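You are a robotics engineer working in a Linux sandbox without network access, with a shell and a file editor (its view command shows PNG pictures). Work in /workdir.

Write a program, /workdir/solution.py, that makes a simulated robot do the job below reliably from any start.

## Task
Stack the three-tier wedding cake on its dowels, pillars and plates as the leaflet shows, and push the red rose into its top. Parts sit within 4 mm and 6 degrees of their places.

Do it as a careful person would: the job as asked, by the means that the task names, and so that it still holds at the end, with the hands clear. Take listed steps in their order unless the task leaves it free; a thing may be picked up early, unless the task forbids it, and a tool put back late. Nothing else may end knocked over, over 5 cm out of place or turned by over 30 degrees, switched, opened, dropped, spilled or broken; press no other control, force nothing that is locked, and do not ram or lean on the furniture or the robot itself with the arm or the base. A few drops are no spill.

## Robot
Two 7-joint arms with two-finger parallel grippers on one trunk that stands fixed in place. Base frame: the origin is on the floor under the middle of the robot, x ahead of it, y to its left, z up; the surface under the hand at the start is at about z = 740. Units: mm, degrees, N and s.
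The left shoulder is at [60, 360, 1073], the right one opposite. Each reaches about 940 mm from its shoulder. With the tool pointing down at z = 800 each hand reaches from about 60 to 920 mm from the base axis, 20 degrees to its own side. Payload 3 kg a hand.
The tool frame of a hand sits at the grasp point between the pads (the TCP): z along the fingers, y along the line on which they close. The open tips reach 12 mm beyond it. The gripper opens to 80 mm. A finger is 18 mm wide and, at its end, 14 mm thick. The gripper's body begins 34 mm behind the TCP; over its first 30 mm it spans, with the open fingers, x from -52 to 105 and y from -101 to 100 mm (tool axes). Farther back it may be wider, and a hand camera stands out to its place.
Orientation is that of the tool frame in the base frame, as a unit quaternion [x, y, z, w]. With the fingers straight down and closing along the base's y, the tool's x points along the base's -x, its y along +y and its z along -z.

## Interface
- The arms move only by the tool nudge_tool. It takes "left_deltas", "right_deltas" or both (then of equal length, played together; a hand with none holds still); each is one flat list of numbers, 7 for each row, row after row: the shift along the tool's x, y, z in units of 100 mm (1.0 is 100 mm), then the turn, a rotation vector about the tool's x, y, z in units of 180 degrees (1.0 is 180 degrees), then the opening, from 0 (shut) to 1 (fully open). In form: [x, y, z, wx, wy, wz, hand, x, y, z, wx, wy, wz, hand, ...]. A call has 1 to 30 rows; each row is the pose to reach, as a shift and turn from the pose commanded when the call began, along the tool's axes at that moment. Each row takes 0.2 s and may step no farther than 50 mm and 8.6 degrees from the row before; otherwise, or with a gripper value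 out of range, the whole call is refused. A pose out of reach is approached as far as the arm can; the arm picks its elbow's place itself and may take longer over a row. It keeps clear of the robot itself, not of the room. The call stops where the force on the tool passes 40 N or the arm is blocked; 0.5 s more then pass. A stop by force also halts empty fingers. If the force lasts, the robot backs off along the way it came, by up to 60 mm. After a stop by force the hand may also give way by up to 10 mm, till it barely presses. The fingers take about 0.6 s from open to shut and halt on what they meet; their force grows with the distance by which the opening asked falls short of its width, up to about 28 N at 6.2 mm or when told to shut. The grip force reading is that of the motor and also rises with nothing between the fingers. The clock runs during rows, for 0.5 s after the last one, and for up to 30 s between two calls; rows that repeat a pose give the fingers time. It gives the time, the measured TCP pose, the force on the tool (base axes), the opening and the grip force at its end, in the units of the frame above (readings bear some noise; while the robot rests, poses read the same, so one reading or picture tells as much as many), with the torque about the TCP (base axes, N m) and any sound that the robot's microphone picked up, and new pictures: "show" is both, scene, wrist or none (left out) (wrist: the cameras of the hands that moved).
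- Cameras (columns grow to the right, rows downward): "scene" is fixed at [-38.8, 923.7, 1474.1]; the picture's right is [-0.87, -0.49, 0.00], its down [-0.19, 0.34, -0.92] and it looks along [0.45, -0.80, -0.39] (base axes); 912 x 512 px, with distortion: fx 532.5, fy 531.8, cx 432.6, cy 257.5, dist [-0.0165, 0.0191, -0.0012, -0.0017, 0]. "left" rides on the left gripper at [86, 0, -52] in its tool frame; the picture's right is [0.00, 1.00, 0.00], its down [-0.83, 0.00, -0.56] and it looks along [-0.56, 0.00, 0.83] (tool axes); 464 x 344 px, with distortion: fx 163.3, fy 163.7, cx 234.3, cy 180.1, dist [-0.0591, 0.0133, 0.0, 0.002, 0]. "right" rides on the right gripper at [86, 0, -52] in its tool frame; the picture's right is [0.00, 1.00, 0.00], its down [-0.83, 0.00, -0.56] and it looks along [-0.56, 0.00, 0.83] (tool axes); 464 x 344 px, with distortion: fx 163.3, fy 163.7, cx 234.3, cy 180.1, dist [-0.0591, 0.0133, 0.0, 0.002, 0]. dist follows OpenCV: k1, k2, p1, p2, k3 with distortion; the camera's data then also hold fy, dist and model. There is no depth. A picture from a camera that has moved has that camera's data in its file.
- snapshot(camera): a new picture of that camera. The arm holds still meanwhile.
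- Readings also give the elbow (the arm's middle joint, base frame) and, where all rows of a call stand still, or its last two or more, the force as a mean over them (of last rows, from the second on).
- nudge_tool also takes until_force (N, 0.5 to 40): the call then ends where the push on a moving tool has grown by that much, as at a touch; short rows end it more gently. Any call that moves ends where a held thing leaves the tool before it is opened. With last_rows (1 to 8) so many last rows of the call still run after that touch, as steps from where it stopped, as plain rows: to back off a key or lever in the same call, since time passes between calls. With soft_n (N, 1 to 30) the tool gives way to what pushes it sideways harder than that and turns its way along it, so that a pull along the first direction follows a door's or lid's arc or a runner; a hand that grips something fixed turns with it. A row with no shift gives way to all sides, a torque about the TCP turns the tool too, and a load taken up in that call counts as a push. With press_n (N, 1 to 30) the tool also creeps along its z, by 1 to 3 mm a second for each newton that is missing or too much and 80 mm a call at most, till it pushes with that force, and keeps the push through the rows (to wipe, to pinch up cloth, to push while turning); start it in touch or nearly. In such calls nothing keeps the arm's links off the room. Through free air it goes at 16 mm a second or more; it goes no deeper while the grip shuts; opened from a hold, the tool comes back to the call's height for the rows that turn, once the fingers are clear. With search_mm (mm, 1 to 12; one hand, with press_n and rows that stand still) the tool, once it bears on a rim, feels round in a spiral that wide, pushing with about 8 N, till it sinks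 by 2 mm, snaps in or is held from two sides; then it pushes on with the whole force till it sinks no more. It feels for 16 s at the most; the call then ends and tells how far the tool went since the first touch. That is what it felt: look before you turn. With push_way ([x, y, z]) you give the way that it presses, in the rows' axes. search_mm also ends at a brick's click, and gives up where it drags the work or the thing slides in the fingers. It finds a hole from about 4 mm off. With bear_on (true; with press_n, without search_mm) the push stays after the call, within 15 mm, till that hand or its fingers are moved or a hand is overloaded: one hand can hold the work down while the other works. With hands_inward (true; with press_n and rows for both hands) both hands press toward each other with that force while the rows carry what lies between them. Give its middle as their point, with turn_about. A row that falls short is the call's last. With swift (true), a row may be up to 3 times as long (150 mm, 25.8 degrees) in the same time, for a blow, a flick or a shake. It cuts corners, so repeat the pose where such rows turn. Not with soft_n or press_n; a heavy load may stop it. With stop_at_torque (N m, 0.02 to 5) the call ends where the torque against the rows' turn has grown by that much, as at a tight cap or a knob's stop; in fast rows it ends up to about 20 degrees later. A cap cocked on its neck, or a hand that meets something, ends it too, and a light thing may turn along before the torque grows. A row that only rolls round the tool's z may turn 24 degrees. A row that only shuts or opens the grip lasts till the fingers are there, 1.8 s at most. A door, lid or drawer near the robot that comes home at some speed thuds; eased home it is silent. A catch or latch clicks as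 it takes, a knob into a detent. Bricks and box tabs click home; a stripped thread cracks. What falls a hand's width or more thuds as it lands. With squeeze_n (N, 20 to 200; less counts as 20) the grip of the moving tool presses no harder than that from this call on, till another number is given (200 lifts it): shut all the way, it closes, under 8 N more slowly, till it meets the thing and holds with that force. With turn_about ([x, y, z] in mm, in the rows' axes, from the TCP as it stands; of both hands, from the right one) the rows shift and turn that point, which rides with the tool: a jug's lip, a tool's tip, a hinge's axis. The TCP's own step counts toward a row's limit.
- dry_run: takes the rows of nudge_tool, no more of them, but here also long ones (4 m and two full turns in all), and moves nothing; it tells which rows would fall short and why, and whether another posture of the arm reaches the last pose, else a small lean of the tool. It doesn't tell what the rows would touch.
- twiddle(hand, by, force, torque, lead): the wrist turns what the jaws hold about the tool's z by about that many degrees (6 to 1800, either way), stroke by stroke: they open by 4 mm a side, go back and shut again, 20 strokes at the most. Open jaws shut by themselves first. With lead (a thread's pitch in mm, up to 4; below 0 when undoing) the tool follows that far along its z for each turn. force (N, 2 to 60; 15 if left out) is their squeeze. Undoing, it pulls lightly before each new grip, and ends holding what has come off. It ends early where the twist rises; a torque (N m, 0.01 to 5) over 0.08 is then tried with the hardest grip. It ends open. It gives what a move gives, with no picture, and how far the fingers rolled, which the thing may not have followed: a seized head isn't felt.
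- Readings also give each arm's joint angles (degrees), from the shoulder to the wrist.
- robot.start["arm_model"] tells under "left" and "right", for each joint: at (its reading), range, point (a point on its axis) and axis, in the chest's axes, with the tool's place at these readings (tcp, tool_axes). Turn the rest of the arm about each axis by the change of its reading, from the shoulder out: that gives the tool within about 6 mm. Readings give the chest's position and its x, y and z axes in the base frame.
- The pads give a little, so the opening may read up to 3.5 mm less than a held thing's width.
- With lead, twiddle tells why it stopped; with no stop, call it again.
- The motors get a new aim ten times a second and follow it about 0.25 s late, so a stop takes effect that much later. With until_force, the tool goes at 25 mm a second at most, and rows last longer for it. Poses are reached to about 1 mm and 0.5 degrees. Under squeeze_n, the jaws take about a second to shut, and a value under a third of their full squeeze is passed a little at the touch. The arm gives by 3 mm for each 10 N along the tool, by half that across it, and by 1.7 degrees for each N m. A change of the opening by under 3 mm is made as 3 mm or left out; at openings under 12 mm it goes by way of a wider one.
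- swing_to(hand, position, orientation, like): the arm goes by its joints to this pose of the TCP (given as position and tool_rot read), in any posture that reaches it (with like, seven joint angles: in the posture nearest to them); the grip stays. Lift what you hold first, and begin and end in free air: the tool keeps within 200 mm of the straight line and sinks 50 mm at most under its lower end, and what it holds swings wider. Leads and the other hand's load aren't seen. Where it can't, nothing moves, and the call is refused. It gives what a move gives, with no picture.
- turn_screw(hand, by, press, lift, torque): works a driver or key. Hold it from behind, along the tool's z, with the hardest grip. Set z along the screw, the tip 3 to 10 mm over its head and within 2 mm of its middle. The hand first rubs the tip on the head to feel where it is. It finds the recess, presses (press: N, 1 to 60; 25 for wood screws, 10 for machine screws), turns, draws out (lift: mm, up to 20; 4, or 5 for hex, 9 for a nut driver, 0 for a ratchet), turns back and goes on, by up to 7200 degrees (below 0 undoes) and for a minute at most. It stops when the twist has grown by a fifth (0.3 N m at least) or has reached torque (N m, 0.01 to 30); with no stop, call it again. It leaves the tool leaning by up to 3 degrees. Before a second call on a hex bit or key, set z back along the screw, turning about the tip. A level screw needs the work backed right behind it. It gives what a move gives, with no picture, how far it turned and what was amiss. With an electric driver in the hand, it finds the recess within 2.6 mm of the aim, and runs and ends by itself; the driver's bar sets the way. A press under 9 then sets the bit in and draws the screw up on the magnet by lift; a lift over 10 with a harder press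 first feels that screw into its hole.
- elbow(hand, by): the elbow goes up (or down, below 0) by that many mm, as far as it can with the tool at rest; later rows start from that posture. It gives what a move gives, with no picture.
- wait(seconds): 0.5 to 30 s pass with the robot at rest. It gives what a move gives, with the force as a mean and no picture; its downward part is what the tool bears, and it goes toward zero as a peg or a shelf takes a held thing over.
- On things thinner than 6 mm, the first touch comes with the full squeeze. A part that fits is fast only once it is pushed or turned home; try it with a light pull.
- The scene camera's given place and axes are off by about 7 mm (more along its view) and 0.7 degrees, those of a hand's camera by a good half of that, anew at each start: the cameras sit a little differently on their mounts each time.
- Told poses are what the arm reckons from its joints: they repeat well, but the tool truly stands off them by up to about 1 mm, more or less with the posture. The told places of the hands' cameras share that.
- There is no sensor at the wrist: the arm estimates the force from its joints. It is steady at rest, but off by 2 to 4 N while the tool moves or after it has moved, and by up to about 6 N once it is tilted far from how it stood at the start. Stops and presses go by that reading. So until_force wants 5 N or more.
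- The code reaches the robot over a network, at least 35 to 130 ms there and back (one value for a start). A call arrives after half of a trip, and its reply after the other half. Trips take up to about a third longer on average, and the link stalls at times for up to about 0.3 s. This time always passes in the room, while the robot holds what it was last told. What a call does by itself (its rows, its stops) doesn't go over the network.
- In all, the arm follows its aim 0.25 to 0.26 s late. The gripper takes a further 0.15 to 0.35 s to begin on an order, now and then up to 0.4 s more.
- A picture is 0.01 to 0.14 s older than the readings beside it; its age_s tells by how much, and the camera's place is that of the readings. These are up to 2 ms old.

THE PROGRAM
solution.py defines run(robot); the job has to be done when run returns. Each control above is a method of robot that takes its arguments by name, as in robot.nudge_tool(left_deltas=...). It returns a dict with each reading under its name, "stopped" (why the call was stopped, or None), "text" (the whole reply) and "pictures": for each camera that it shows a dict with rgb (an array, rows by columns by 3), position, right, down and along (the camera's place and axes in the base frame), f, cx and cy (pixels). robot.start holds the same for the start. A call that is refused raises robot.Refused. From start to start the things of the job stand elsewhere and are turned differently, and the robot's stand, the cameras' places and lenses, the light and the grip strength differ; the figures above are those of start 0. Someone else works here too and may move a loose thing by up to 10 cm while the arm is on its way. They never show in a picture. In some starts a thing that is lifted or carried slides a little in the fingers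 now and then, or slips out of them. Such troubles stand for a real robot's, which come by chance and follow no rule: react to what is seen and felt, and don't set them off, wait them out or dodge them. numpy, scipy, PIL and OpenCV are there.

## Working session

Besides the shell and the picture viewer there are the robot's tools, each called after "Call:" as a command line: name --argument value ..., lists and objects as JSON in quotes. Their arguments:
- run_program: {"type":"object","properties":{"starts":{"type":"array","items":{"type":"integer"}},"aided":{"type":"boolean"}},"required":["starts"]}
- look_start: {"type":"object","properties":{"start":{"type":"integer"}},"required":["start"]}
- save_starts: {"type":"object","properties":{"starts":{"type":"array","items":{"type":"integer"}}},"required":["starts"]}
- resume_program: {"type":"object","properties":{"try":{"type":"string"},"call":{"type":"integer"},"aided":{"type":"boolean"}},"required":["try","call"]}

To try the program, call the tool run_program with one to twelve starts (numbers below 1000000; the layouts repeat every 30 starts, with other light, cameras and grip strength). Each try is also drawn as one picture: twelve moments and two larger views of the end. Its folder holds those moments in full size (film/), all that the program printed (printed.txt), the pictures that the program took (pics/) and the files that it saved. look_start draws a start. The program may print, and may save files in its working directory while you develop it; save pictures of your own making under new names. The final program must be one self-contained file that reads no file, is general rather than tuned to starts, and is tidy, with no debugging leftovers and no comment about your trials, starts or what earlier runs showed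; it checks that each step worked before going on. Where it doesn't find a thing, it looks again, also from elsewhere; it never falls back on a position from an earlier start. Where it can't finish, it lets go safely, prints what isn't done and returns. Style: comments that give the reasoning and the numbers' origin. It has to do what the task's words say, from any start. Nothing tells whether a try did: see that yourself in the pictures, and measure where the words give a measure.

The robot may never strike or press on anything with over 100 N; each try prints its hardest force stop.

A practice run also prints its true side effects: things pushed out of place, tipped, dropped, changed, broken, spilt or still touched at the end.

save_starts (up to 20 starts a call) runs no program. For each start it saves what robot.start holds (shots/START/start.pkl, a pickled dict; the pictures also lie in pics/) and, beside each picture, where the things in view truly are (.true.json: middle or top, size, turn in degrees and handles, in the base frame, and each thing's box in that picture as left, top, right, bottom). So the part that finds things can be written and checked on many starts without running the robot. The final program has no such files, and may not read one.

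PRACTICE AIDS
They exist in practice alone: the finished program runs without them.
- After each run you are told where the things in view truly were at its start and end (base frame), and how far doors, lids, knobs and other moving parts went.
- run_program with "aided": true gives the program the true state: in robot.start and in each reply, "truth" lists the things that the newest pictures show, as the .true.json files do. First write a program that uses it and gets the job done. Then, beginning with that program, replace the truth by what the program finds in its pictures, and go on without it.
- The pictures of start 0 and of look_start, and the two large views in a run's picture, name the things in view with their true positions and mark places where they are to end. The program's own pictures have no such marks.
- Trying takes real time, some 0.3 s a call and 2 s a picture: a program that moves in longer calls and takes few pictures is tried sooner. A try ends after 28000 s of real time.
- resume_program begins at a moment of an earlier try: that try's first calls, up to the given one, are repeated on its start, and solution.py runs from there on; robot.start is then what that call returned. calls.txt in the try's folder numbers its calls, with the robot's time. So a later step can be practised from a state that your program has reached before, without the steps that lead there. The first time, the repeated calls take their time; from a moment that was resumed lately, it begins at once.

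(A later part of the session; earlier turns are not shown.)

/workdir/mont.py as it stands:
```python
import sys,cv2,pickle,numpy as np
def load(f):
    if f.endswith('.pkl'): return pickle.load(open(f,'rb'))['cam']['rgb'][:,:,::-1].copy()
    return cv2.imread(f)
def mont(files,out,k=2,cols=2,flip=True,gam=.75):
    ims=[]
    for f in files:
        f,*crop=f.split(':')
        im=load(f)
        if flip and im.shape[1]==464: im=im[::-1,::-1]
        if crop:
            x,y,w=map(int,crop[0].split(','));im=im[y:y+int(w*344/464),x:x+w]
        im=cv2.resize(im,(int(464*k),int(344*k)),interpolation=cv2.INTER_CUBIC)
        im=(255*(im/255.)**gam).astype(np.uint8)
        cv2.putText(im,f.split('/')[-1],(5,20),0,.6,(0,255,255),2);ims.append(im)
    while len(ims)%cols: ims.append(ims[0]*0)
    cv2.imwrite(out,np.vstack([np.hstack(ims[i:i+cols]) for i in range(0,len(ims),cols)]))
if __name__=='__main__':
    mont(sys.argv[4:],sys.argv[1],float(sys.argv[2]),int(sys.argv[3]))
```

View /workdir/v/a.png

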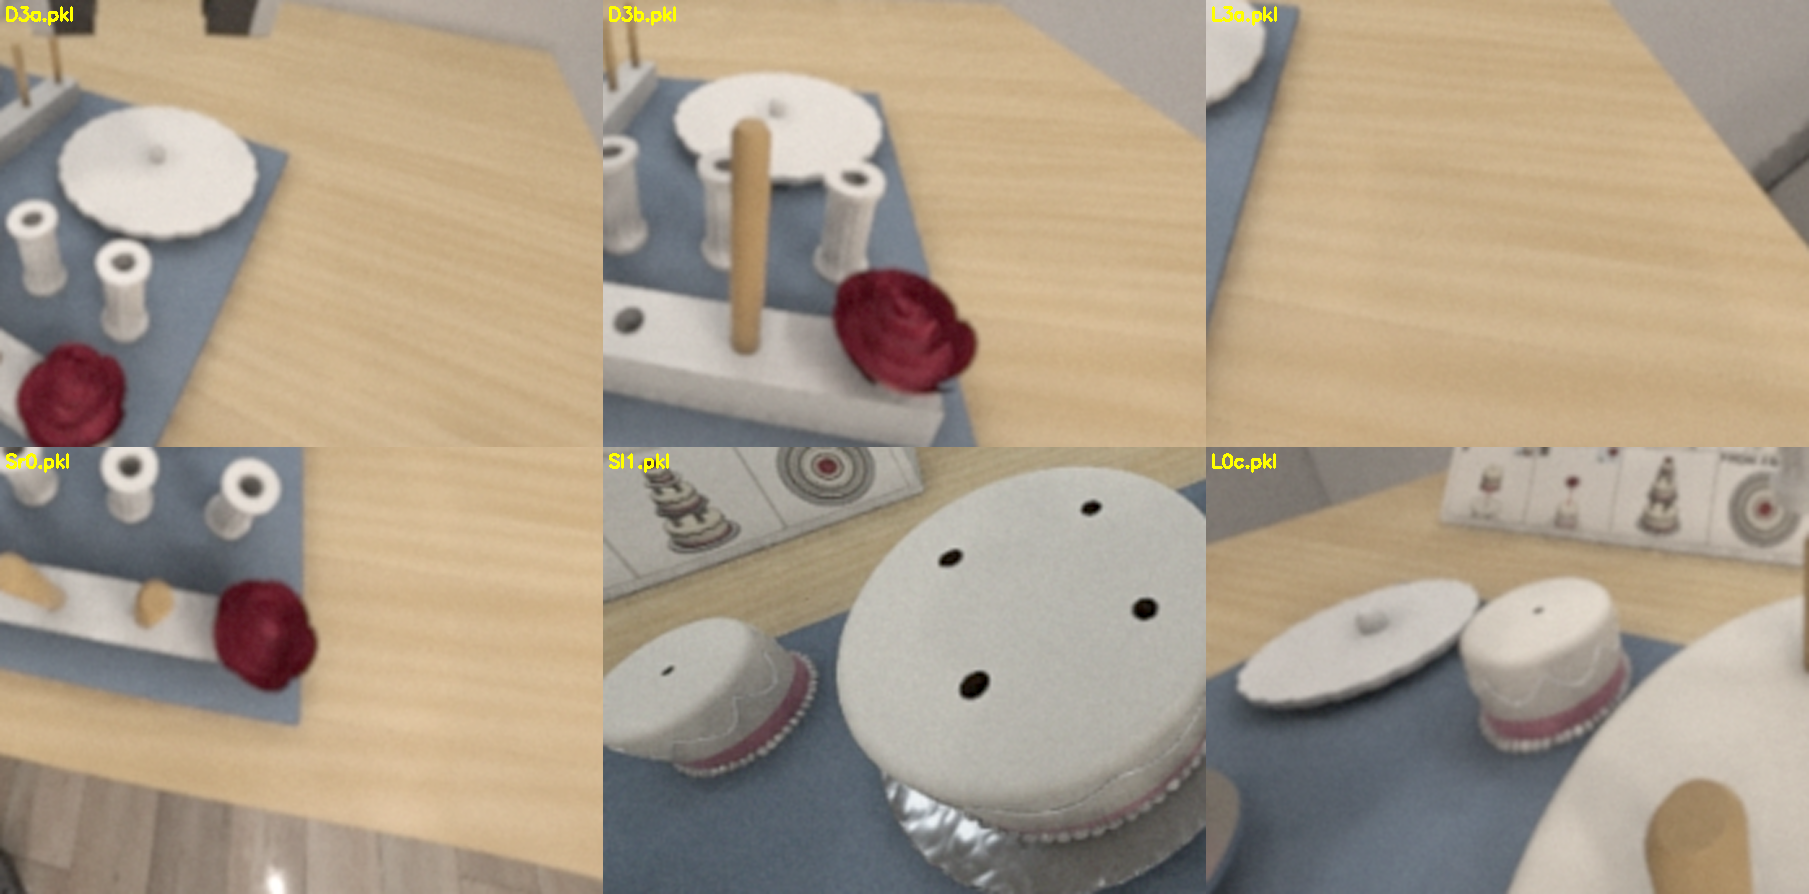

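```bash
cd /workdir; Q=runs/022_start3; python3 mont.py v/a.png 1.0 4 $Q/Ml1.pkl $Q/Mr1.pkl $Q/Ml3.pkl $Q/Mr3.pkl $Q/Ml4.pkl $Q/Ml5.pkl $Q/Mr5.pkl $Q/Ml9.pkl; grep -n -A44 "^go" $Q/printed.txt | cut -c1-170 | head -48
```

```text
11:go [700. 320.   0.] 800 -6 None (array([-0.8, -0.9, -0.5]), array([ 0.7,  1.1, -0.3])) (array([-0.3,  0. , -0.6]), array([ 1.3, -1.5, -0.5]))
12:go [700. 320.   0.] 765 -6 None (array([0.8, 0.2, 0.4]), array([-0.3,  1.3, -0.4])) (array([-0.1,  0. ,  0.5]), array([ 0.3, -0.8, -0.5]))
13-    T middle cake tier [700.0, 320.0, 808.0] -90.0 0 [772.0, 844.0]
14:go [700. 320.   0.] 772 8 None (array([-0.5, -0.2,  0.1]), array([1.3, 1.1, 0.2])) (array([ 0.2, -0. , -0.6]), array([ 2.2, -0.3, -0.2]))
15-    T middle cake tier [700.0, 320.0, 808.0] -90.0 0 [772.0, 844.0]
16:go [700. 320.   0.] 786 9 None (array([-0. , -1.1, -2.4]), array([ 0.6, -2.4, -3.4])) (array([0.7, 1.7, 0.3]), array([ 3.1,  2.1, -4. ]))
17-    T middle cake tier [701.0, 319.0, 819.0] -90.0 2 [781.0, 858.0]
18:go [700. 320.   0.] 850 9 None (array([-0.3, -0.4,  0.8]), array([-1.4, -4.2, -2.3])) (array([-0.4,  0.3, -0.3]), array([ 2.3,  3.1, -3. ]))
19-    T middle cake tier [700.0, 321.0, 885.0] -90.0 1 [848.0, 922.0]
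20:go [700. 320.   0.] 948 9 None (array([ 0.2, -0.6,  0.1]), array([-1.3, -3.8, -2.1])) (array([-0.4, -0.5, -0.6]), array([ 2.9,  5. , -3. ]))
21-    T middle cake tier [700.0, 321.0, 983.0] -90.0 1 [946.0, 1021.0]
22:go [747.5 185.    0. ] 948 9 None (array([-0.2,  0.3, -0.3]), array([-1.4, -2.3, -3.5])) (array([-0.1, -0.6,  0.5]), array([ 3.3,  3.8, -3.2]))
23-    T middle cake tier [748.0, 186.0, 984.0] -90.0 2 [945.0, 1023.0]
24:go [795.  50.   0.] 948 9 None (array([0.9, 1.1, 0.6]), array([-1.9, -0.8, -4.2])) (array([-0.1,  0.1,  1. ]), array([ 2.4,  4.1, -2.8]))
25-    T middle cake tier [797.0, 52.0, 985.0] -89.0 2 [946.0, 1023.0]
26:go [795.  50.   0.] 930 9 None (array([-0.1, -0.2,  0.3]), array([-2. , -0.5, -2.4])) (array([-0.7, -0.9,  0.2]), array([ 1.9,  1.4, -2.7]))
27-    T middle cake tier [796.0, 51.0, 966.0] -90.0 1 [928.0, 1004.0]
28:go [795.  50.   0.] 920.1 7 None (array([-0.1,  1.4, -0.2]), array([-0.1,  0.6, -2.3]))
29-    T middle cake tier [795.0, 50.0, 966.0] -90.0 2 [927.0, 1005.0]
30:go [795.  50.   0.] 918.3 5 None (array([0.7, 0.2, 0.5]), array([ 0. ,  0.7, -2.2]))
31-    T middle cake tier [795.0, 49.0, 963.0] -89.0 3 [922.0, 1005.0]
32:go [795.  50.   0.] 916.5 3 None (array([-0.4, -0.5, -0.3]), array([-0.1, -0.5, -2. ]))
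33-    T middle cake tier [794.0, 47.0, 960.0] -90.0 5 [916.0, 1005.0]
34:go [795.  50.   0.] 914.7 1 None (array([-0.2, -0.3, -0.3]), array([-0.7,  0.2, -2.2]))
35-    T middle cake tier [798.0, 43.0, 957.0] -90.0 11 [903.0, 1010.0]
36:go [795.  50.   0.] 911.1 -3 None (array([0.6, 0. , 0.8]), array([ 0.9, -0.3,  0.9]))
37-    T middle cake tier [793.0, 42.0, 954.0] -91.0 9 [905.0, 1003.0]
38:go [795.  50.   0.] 911.1 -20 None (array([-0.3,  0.6,  0. ]), array([ 0.4,  0.7, -0.1]))
39-    T middle cake tier [793.0, 42.0, 954.0] -90.0 9 [905.0, 1002.0]
40:go [795.  50.   0.] 923.2 7 None (array([ 0. , -0.8, -0.4]), array([-0.6, -0.4, -2.6]))
41-    T middle cake tier [794.0, 43.0, 953.0] -91.0 8 [905.0, 1000.0]
42:go [795.  50.   0.] 923.2 5 None (array([ 0. , -0.5, -0.2]), array([ 0.8,  1.4, -3.2]))
43-    T middle cake tier [794.0, 43.0, 951.0] -91.0 7 [905.0, 997.0]
44:go [795.  50.   0.] 921.2 3 None (array([0.1, 0.3, 1.2]), array([-0.3, -1.2, -0.7]))
45-    T middle cake tier [795.0, 51.0, 943.0] -90.0 0 [907.0, 979.0]
46:go [795.  50.   0.] 918.3 1 None (array([-0.1,  0.6, -0.2]), array([ 1.8, -1.9, -0.5]))
47-    T middle cake tier [795.0, 51.0, 943.0] -90.0 0 [907.0, 979.0]
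48:go [795.  50.   0.] 912.6 -3 None (array([-0.2, -0.3,  0.1]), array([ 1.1, -1.3, -0.4]))
49-    T middle cake tier [795.0, 51.0, 943.0] -90.0 0 [907.0, 979.0]
50:go [795.  50.   0.] 912.6 -20 None (array([-0.1,  0.3, -0.3]), array([ 1.7, -0.4, -0.7]))
51-    T middle cake tier [795.0, 51.0, 943.0] -90.0 0 [907.0, 979.0]
52:go [795.  50.   0.] 1030 -50 None (array([-0.4, -0.4,  0.2]), array([-0.2,  1. ,  0.1])) (array([-0.3, -0.5, -0.2]), array([ 1. , -0.1, -1.1]))
53-    T middle cake tier [795.0, 51.0, 943.0] -90.0 0 [907.0, 979.0]
54-    T middle cake tier [795.0, 51.0, 943.0] -90.0 0 [907.0, 979.0]
55-r parked p [ 480.2 -400.5 1090.3] F [-0.7 -1.8 -1.1] gap 55.7 0.0 q [ 20 -34 -25 150 -17  47   7]
56-l parked p [ 479.6  400.  1090.7] F [ 1.1  0.8 -0.2] gap 55.7 0.1 q [-23 -32  16 150  14  46 -17]
57-d0 right [35.  26.3 28.1 13.7  6. ]
58-    T short cake dowel [780.0, -115.0, 797.0] -90.0 0 [754.0, 840.0]
```

View /workdir/v/a.png

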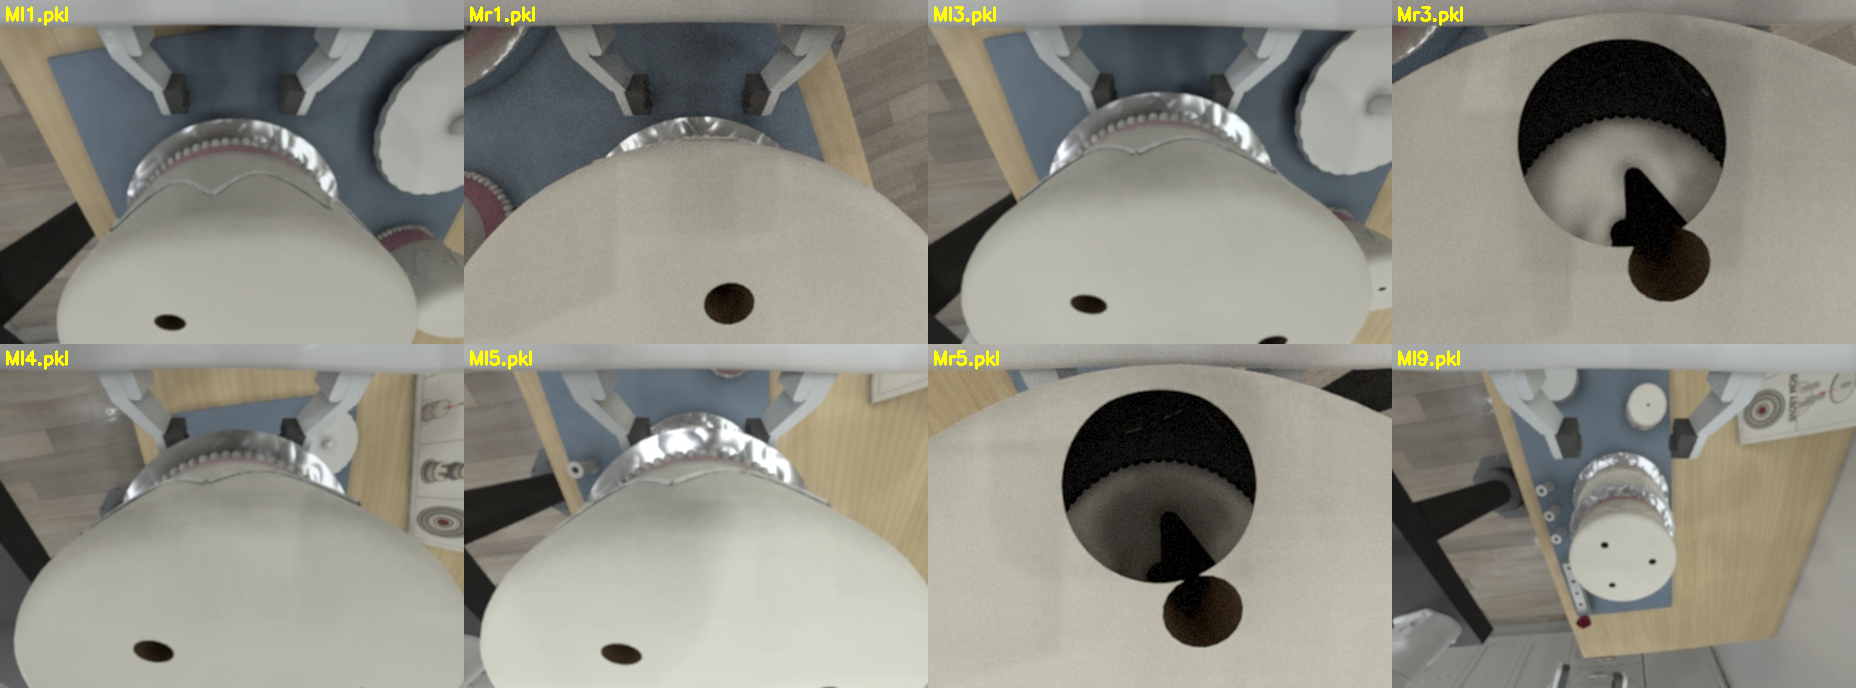

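```bash
cd /workdir; grep -l "865" runs/0*/solution.py | tr '\n' ' '; for r in 005 006 008; do echo == $r; tail -25 runs/${r}_start3/solution.py | cut -c1-260; cut -c1-170 runs/${r}_start3/printed.txt | tail -32; done
```

```text
runs/005_start3/solution.py runs/012_start3/solution.py runs/013_start3/solution.py runs/014_start3/solution.py runs/015_start3/solution.py runs/016_start3/solution.py runs/017_start3/solution.py runs/018_start3/solution.py runs/019_start3/solution.py runs/020_start3/solution.py runs/021_start3/solution.py runs/022_start3/solution.py runs/023_start1/solution.py runs/023_start2/solution.py runs/023_start4/solution.py runs/023_start5/solution.py == 005
        Rr.move([470,-420,z]);Rr.move([570,-420,z],step=4,until_force=6);Rr.move([470,-420,z])
    Rr.move([470,-420,950])
    # C: top tier
    L.move([800,240,950],tool(-9,25),open=1)
    L.move([865.5,239,850]);L.move([865.5,239,792],step=15);L.snap('t0')
    for g in (72,68,65,62,59):
        L.move(open=g/80,hold=4)
    L.by([0,0,40],step=10);L.snap('t1');print(robot.wait(seconds=1)['text']);L.by([0,0,-40],step=10);L.move(open=1,hold=4);L.snap('t2');L.by([0,0,100])
    # B: middle tier
    c=np.array([700,320,772.]);g=50;a=np.sqrt(76.5**2-(g/2)**2)
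    def pose(yaw,th,out=0,up=0):
        R=tool(yaw,th);return c-ev(yaw)*(a+out)+Z*up-R@[-9,0,6],R
    L.open=Rr.open=g/80
    L.move(*pose(258,30,15,150));Rr.move([600,100,950],tool(50,30));Rr.move(*pose(70,32,15,150))
    both(L,Rr,pose(258,30,15,0)[0],pose(70,32,15,0)[0]);L.snap('a0');Rr.snap('b0');L.snap('s0','scene')
    for out in (4,2,0):
        both(L,Rr,pose(258,30,out,0)[0],pose(70,32,out,0)[0],step=2)
    L.snap('a1');Rr.snap('b1')
    for up in (3,6,12,30):
        o=both(L,Rr,pose(258,30,0,up)[0],pose(70,32,0,up)[0],step=3,show='wrist');truth(o,'middle')
    L.snap('a2');Rr.snap('b2');L.snap('s2','scene')
    o=both(L,Rr,pose(258,30,0,160)[0],pose(70,32,0,160)[0],step=10,show='wrist');truth(o,'middle')
    o=both(L,Rr,pose(258,30,0,-1)[0],pose(70,32,0,-1)[0],step=10,show='wrist');truth(o,'middle')
    o=both(L,Rr,pose(258,30,15,0)[0],pose(70,32,15,0)[0],step=3,show='wrist');truth(o,'middle')
    both(L,Rr,pose(258,30,15,150)[0],pose(70,32,15,150)[0])
r t 56.0 to [666.4 227.8 922.3] err [ 0.86  1.29 -3.02] a 0.3 F [ 0.56  2.68 -0.97] M [-0.15  0.07  0.02] gap 50.1 0.1 q [ 27  56  24  69  -5  30 -31] 
l t 58.5 to [720.4 416.  772.7] err [-0.79 -0.25  0.4 ] a 0.4 F [ 1.38 -0.55 -0.2 ] M [ 0.19  0.04 -0.19] gap 50.1 0.1 q [ -44   62   41   87  -11   56 -110] 
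r t 58.5 to [666.4 227.8 772.3] err [ 2.76 -0.11 18.98] a 5.1 F [ 0.4   4.05 30.29] M [-3.36  1.17  0.06] gap 50.1 0.1 q [ 32  71  18  58  -7  29 -30] 
l t 61.0 to [718.1 405.2 772.7] err [-0.31 -0.09  0.5 ] a 0.4 F [ 2.64  1.2  -0.18] M [-0.02  0.22 -0.36] gap 50.1 0.1 q [ -44   61   42   88  -11   54 -110] 
r t 61.0 to [670.2 238.1 772.3] err [ 2.49  0.86 18.18] a 4.7 F [ 2.6   6.56 26.62] M [-2.89  0.99  0.09] gap 50.1 0.1 q [ 33  74  19  51  -7  31 -30] 
l t 62.4 to [717.7 403.2 772.7] err [-0.29  0.47  0.5 ] a 0.4 F [ 1.99  0.35 -0.49] M [ 0.03  0.28 -0.31] gap 50.1 0.1 q [ -44   61   42   88  -11   54 -110] 
r t 62.4 to [670.9 240.  772.3] err [ 2.31  1.58 17.98] a 4.6 F [ 3.26  8.15 26.91] M [-2.78  0.87  0.05] gap 50.1 0.0 q [ 34  75  19  50  -7  32 -30] 
l t 63.6 to [717.3 401.3 772.7] err [-0.58  0.62  0.5 ] a 0.5 F [2.91 3.79 1.04] M [-0.16  0.26 -0.4 ] gap 50.1 0.1 q [ -44   61   42   89  -11   54 -109] 
r t 63.6 to [671.6 241.9 772.3] err [ 2.13  1.3  17.18] a 4.5 F [ 1.3  10.06 27.3 ] M [-2.89  0.59 -0.13] gap 50.1 0.0 q [ 34  76  19  49  -7  32 -30] 
l t 65.0 to [717.3 401.3 775.7] err [-0.58  0.02  0.1 ] a 0.3 F [ 2.48  1.44 -1.18] M [ 0.06  0.14 -0.37] gap 50.1 0.0 q [ -44   60   42   89  -11   54 -109] 
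r t 65.0 to [671.6 241.9 775.3] err [ 1.63  1.9  14.98] a 4.1 F [ 2.17  8.23 24.24] M [-2.52  0.65 -0.05] gap 50.1 0.0 q [ 34  76  19  49  -7  32 -30] 
   T middle cake tier [699.0, 317.0, 808.0] -90.0 0 [772.0, 844.0]
l t 66.1 to [717.3 401.3 778.7] err [0.02 0.52 0.2 ] a 0.2 F [ 1.25  0.5  -0.3 ] M [ 0.04  0.07 -0.24] gap 50.1 0.0 q [ -44   60   42   89  -11   54 -109] 
r t 66.1 to [671.6 241.9 778.3] err [ 1.83  2.2  12.68] a 3.6 F [ 1.47  7.69 21.31] M [-2.3   0.51 -0.08] gap 50.1 0.0 q [ 33  76  20  50  -7  31 -31] 
   T middle cake tier [699.0, 317.0, 808.0] -90.0 0 [772.0, 844.0]
l t 67.5 to [717.3 401.3 784.7] err [-0.38 -0.18 -0.3 ] a 0.2 F [1.68 0.41 0.47] M [ 0.14  0.06 -0.18] gap 50.1 0.1 q [ -44   60   42   90  -11   54 -109] 
r t 67.5 to [671.6 241.9 784.3] err [1.33 2.1  8.78] a 2.7 F [ 0.47  5.53 14.99] M [-1.59  0.23  0.02] gap 50.1 0.1 q [ 33  75  20  51  -6  30 -31] 
   T middle cake tier [699.0, 317.0, 808.0] -90.0 0 [772.0, 844.0]
l t 69.7 to [717.3 401.3 802.7] err [-0.28 -0.28  0.3 ] a 0.3 F [ 2.24 -0.3  -0.67] M [ 0.22 -0.01 -0.38] gap 50.1 0.0 q [ -45   58   43   91  -10   55 -109] 
r t 69.7 to [671.6 241.9 802.3] err [ 0.53  0.5  -3.32] a 0.2 F [-0.2   1.56 -0.21] M [ 0.07 -0.16  0.  ] gap 50.1 0.1 q [ 31  73  22  56  -6  26 -33] 
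   T middle cake tier [699.0, 317.0, 808.0] -90.0 0 [772.0, 844.0]
l t 73.6 to [717.3 401.3 932.7] err [-0.58  0.02 -0.4 ] a 0.3 F [ 2.82 -1.18  0.34] M [ 0.41  0.19 -0.53] gap 50.1 0.1 q [ -49   46   49   91   -5   65 -106] 
r t 73.6 to [671.6 241.9 932.3] err [ 0.73  0.8  -2.82] a 0.3 F [-1.11  0.17  0.9 ] M [ 0.19 -0.25 -0.18] gap 50.1 0.0 q [ 29  58  23  63  -5  33 -30] 
   T middle cake tier [699.0, 317.0, 808.0] -90.0 0 [772.0, 844.0]
l t 78.0 to [717.3 401.3 771.7] err [-0.68  0.32  0.  ] a 0.3 F [ 1.07 -1.09  0.13] M [ 0.48 -0.04 -0.33] gap 50.1 0.0 q [ -44   61   42   89  -11   53 -109] 
r t 78.0 to [671.6 241.9 771.3] err [ 1.73 -0.3  14.98] a 3.6 F [-0.91  1.99 24.88] M [-2.19  1.07  0.19] gap 50.1 0.2 q [ 33  76  20  50  -6  31 -31] 
   T middle cake tier [699.0, 316.0, 808.0] -90.0 1 [771.0, 845.0]
l t 80.2 to [720.4 416.  772.7] err [-0.39 -0.45  0.6 ] a 0.3 F [ 1.17 -1.66 -0.89] M [ 0.4  -0.13 -0.32] gap 50.1 0.0 q [ -44   62   41   87  -11   55 -110] 
r t 80.2 to [666.4 227.8 772.3] err [ 2.96 -0.61 15.18] a 5.1 F [ 1.93  3.36 25.52] M [-3.04  1.33  0.14] gap 50.1 0.1 q [ 32  72  19  57  -7  29 -30] 
   T middle cake tier [699.0, 317.0, 808.0] -90.0 0 [772.0, 844.0]
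l t 82.8 to [720.4 416.  922.7] err [-0.19 -0.25 -0.2 ] a 0.2 F [ 1.21 -0.03  0.58] M [ 0.02  0.03 -0.14] gap 50.1 0.0 q [ -49   47   48   90   -6   66 -107] 
r t 82.8 to [666.4 227.8 922.3] err [ 0.56  0.99 -2.52] a 0.3 F [0.23 1.45 0.54] M [ 0.09  0.05 -0.03] gap 50.1 0.1 q [ 27  56  24  69  -5  30 -30] 
== 006
            if o['stopped']:s.sync()
        if o['stopped']:break
    L.say(pl,Rl,o);Rr.say(pr,Rr_,o);return o
def truth(o,*names):
    for t in o.get('truth',[]):
        if any(n in t['name'] for n in names): print('   T',t['name'],t['centre'],t['yaw'],t['tilt'],t['foot_top_z'])
def ev(a): return np.array([np.cos(np.radians(a)),np.sin(np.radians(a)),0])
Z=np.array([0,0,1.])
def run(robot):
    Rr=Arm(robot,'right');Rr.say=lambda *a:None
    Rr.move([760,-520,900],tool(-10,0),open=0)
    def probe(th,roll,z0):
        R=tool(-10,th,roll);Rr.sync();Rr.move([800,-520,850],R);Rr.sync();Rr.move([800,-520,z0],R);Rr.sync();F0=Rr.F
        o=Rr.move([800,-520,735],step=4,until_force=6)
        print('pitch',th,'roll',roll,'TCP above table %.1f'%(Rr.p[2]-740),Rr.F-F0,np.round(Rr.q),(o['stopped'] or '')[:150]);Rr.sync();Rr.by([0,0,60])
    for th in (0,20,25,30,35,40,50): probe(th,0,820)
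    Rr.move([800,-520,880],tool(-10,20));Rr.roll(-180)
    for th in (30,40,50,60): probe(th,-180,820)
    Rr.move([600,-460,900],tool(0,0,-180));Rr.move([470,-460,900]);Rr.sync()
    for z in (700,692,684,676,668,660,640):
        Rr.move([400,-460,z],tool(0,0,-180));Rr.sync();Rr.move([420,-460,z]);o=Rr.move([570,-460,z],step=5,until_force=6);print('+x side, tool z to',z-740,'x',549-Rr.p[0]);Rr.sync();Rr.move([400,-460,z])
    Rr.move([450,-460,900]);Rr.roll(180)
    for z in (700,696,692,688,684,680,660,640):
        Rr.move([450,-460,z],tool(0,0));Rr.sync();Rr.move([470,-460,z]);o=Rr.move([570,-460,z],step=5,until_force=6);print('-x side, tool z to',z-740,'x',Rr.p[0]-549);Rr.sync();Rr.move([450,-460,z])
    Rr.move([450,-460,900])
pitch 0 roll 0 TCP above table 12.4 [ 0.34 -1.16  2.33] [-10.  64.  -3.  65.   4.  52.  -3.] stopped in row 19 (right hand): the force on the tool changed by as much as w
pitch 20 roll 0 TCP above table 14.8 [ 0.18 -1.49  0.15] [-11.  56.  -1.  87.   5.  16.  -6.] stopped in row 19 (right hand): the force on the tool changed by as much as 
pitch 25 roll 0 TCP above table 15.2 [ 1.36 -0.54  0.29] [-12.  56.   0.  90.   6.   9.  -7.] stopped in row 20 (right hand): the force on the tool changed by as much as 
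pitch 30 roll 0 TCP above table 15.4 [-1.85  1.48  0.59] [-12.  57.   1.  92.   6.   1.  -8.] stopped in row 19 (right hand): the force on the tool changed by as much as 
pitch 35 roll 0 TCP above table 15.4 [-1.68  0.02 -1.6 ] [-14.  58.   3.  94.   5.  -6.  -9.] stopped in row 19 (right hand): the force on the tool changed by as much as 
pitch 40 roll 0 TCP above table 23.9 [-1.05 -1.07  1.81] [-15.  58.   4.  96.   4. -13.  -9.] stopped in row 17 (right hand): the force on the tool changed by as much as 
pitch 50 roll 0 TCP above table 41.6 [-0.34 -0.7   0.29] [-18.  59.   7.  98.   2. -26.  -9.] stopped in row 12 (right hand): the force on the tool changed by as much as 
pitch 30 roll -180 TCP above table 15.9 [-0.97 -0.82  0.88] [ -29.   59.   15.   88.  -53.    7. -144.] stopped in row 19 (right hand): the force on the tool changed by a
pitch 40 roll -180 TCP above table 15.2 [0.66 0.06 1.15] [ -11.   61.  -12.   87.  -56.  -14. -123.] stopped in row 19 (right hand): the force on the tool changed by as m
pitch 50 roll -180 TCP above table 14.3 [ 2.17  1.04 -1.07] [   6.   70.  -34.   89.  -34.  -33. -123.] stopped in row 20 (right hand): the force on the tool changed by a
pitch 60 roll -180 TCP above table 83.6 [ 0.1 -1.2  0. ] [ -20.   56.    9.  101.    1.  -33. -190.] 
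+x side, tool z to -40 x 17.799999999999955
+x side, tool z to -48 x 19.799999999999955
+x side, tool z to -56 x 98.89999999999998
+x side, tool z to -64 x 104.60000000000002
+x side, tool z to -72 x 108.30000000000001
+x side, tool z to -80 x 108.80000000000001
+x side, tool z to -100 x 108.19999999999999
-x side, tool z to -40 x -17.399999999999977
-x side, tool z to -44 x -17.399999999999977
-x side, tool z to -48 x -51.5
-x side, tool z to -52 x -51.5
-x side, tool z to -56 x -51.30000000000001
-x side, tool z to -60 x -51.39999999999998
-x side, tool z to -80 x -51.80000000000001
-x side, tool z to -100 x -51.10000000000002
== 008
def run(robot): print(robot.start['text'][-400:])
1, -2.3, 1.5]
right_mean force: [-0.07, -2.25, 1.37]
right_moment: [0.17, -0.09, 0.24]
right_finger_gap: 10.9
right_grasp_force: 42.3
right_joint angles: [16.1, 59.9, 14.6, 64.5, -22.3, 27.6, 12.6]
right_elbow: [355.0, -252.9, 1163.0]
right joints allow a turn about the tool's z of: [130.0, -230.0]
chest position: [-0.0, -0.1, 1073.0]
chest axes: [[1.0, 0.0, 0.0], [0.0, 1.0, 0.0], [0.0, 0.0, 1.0]]
```

```bash
cd /workdir; grep -n "865.5" runs/005_start3/printed.txt | cut -c1-150; grep -n "grasp_force\|mean force" runs/005_start3/printed.txt | head; python3 mont.py v/a.png 1.0 3 runs/005_start3/t0.pkl runs/005_start3/t1.pkl runs/005_start3/t2.pkl
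```

```text
13:l t 27.8 to [865.5 239.  850. ] err [ 0.2  0.3 -0.2] a 0.2 F [ 1.97 -0.23 -0.6 ] M [ 0.06  0.02 -0.17] gap 80.1 0.1 q [ 5 54  4 77 -6 24  3] 
14:l t 29.6 to [865.5 239.  792. ] err [ 0.4 -0.1  0.3] a 0.2 F [1.01 0.28 0.56] M [-0.03  0.   -0.07] gap 80.1 0.1 q [ 6 61  4 74 -6 20  3] 
15:l t 31.6 to [865.5 239.  792. ] err [0.4 0.  0.3] a 0.2 F [0.67 0.51 0.27] M [-0.04  0.   -0.06] gap 72.0 0.1 q [ 6 61  4 74 -6 20  3] 
16:l t 33.2 to [865.5 239.  792. ] err [0.4 0.  0.3] a 0.2 F [0.71 0.67 0.31] M [-0.03  0.   -0.06] gap 68.0 0.0 q [ 6 61  4 74 -6 20  3] 
17:l t 34.8 to [865.5 239.  792. ] err [0.4 0.1 0.4] a 0.2 F [0.7  0.75 0.44] M [-0.02 -0.01 -0.04] gap 65.2 1.3 q [ 6 61  4 74 -6 20  3] 
18:l t 36.0 to [865.5 239.  792. ] err [ 0.3 -0.1  0.6] a 0.2 F [0.67 0.6  0.74] M [-0.11  0.01 -0.05] gap 61.6 2.3 q [ 6 61  4 74 -6 20  3] STOP stop
25:left_mean force: [0.19, -2.11, -1.54]
28:left_grasp_force: 2.7
34:right_mean force: [0.6, 0.09, -0.88]
37:right_grasp_force: 32.1
```

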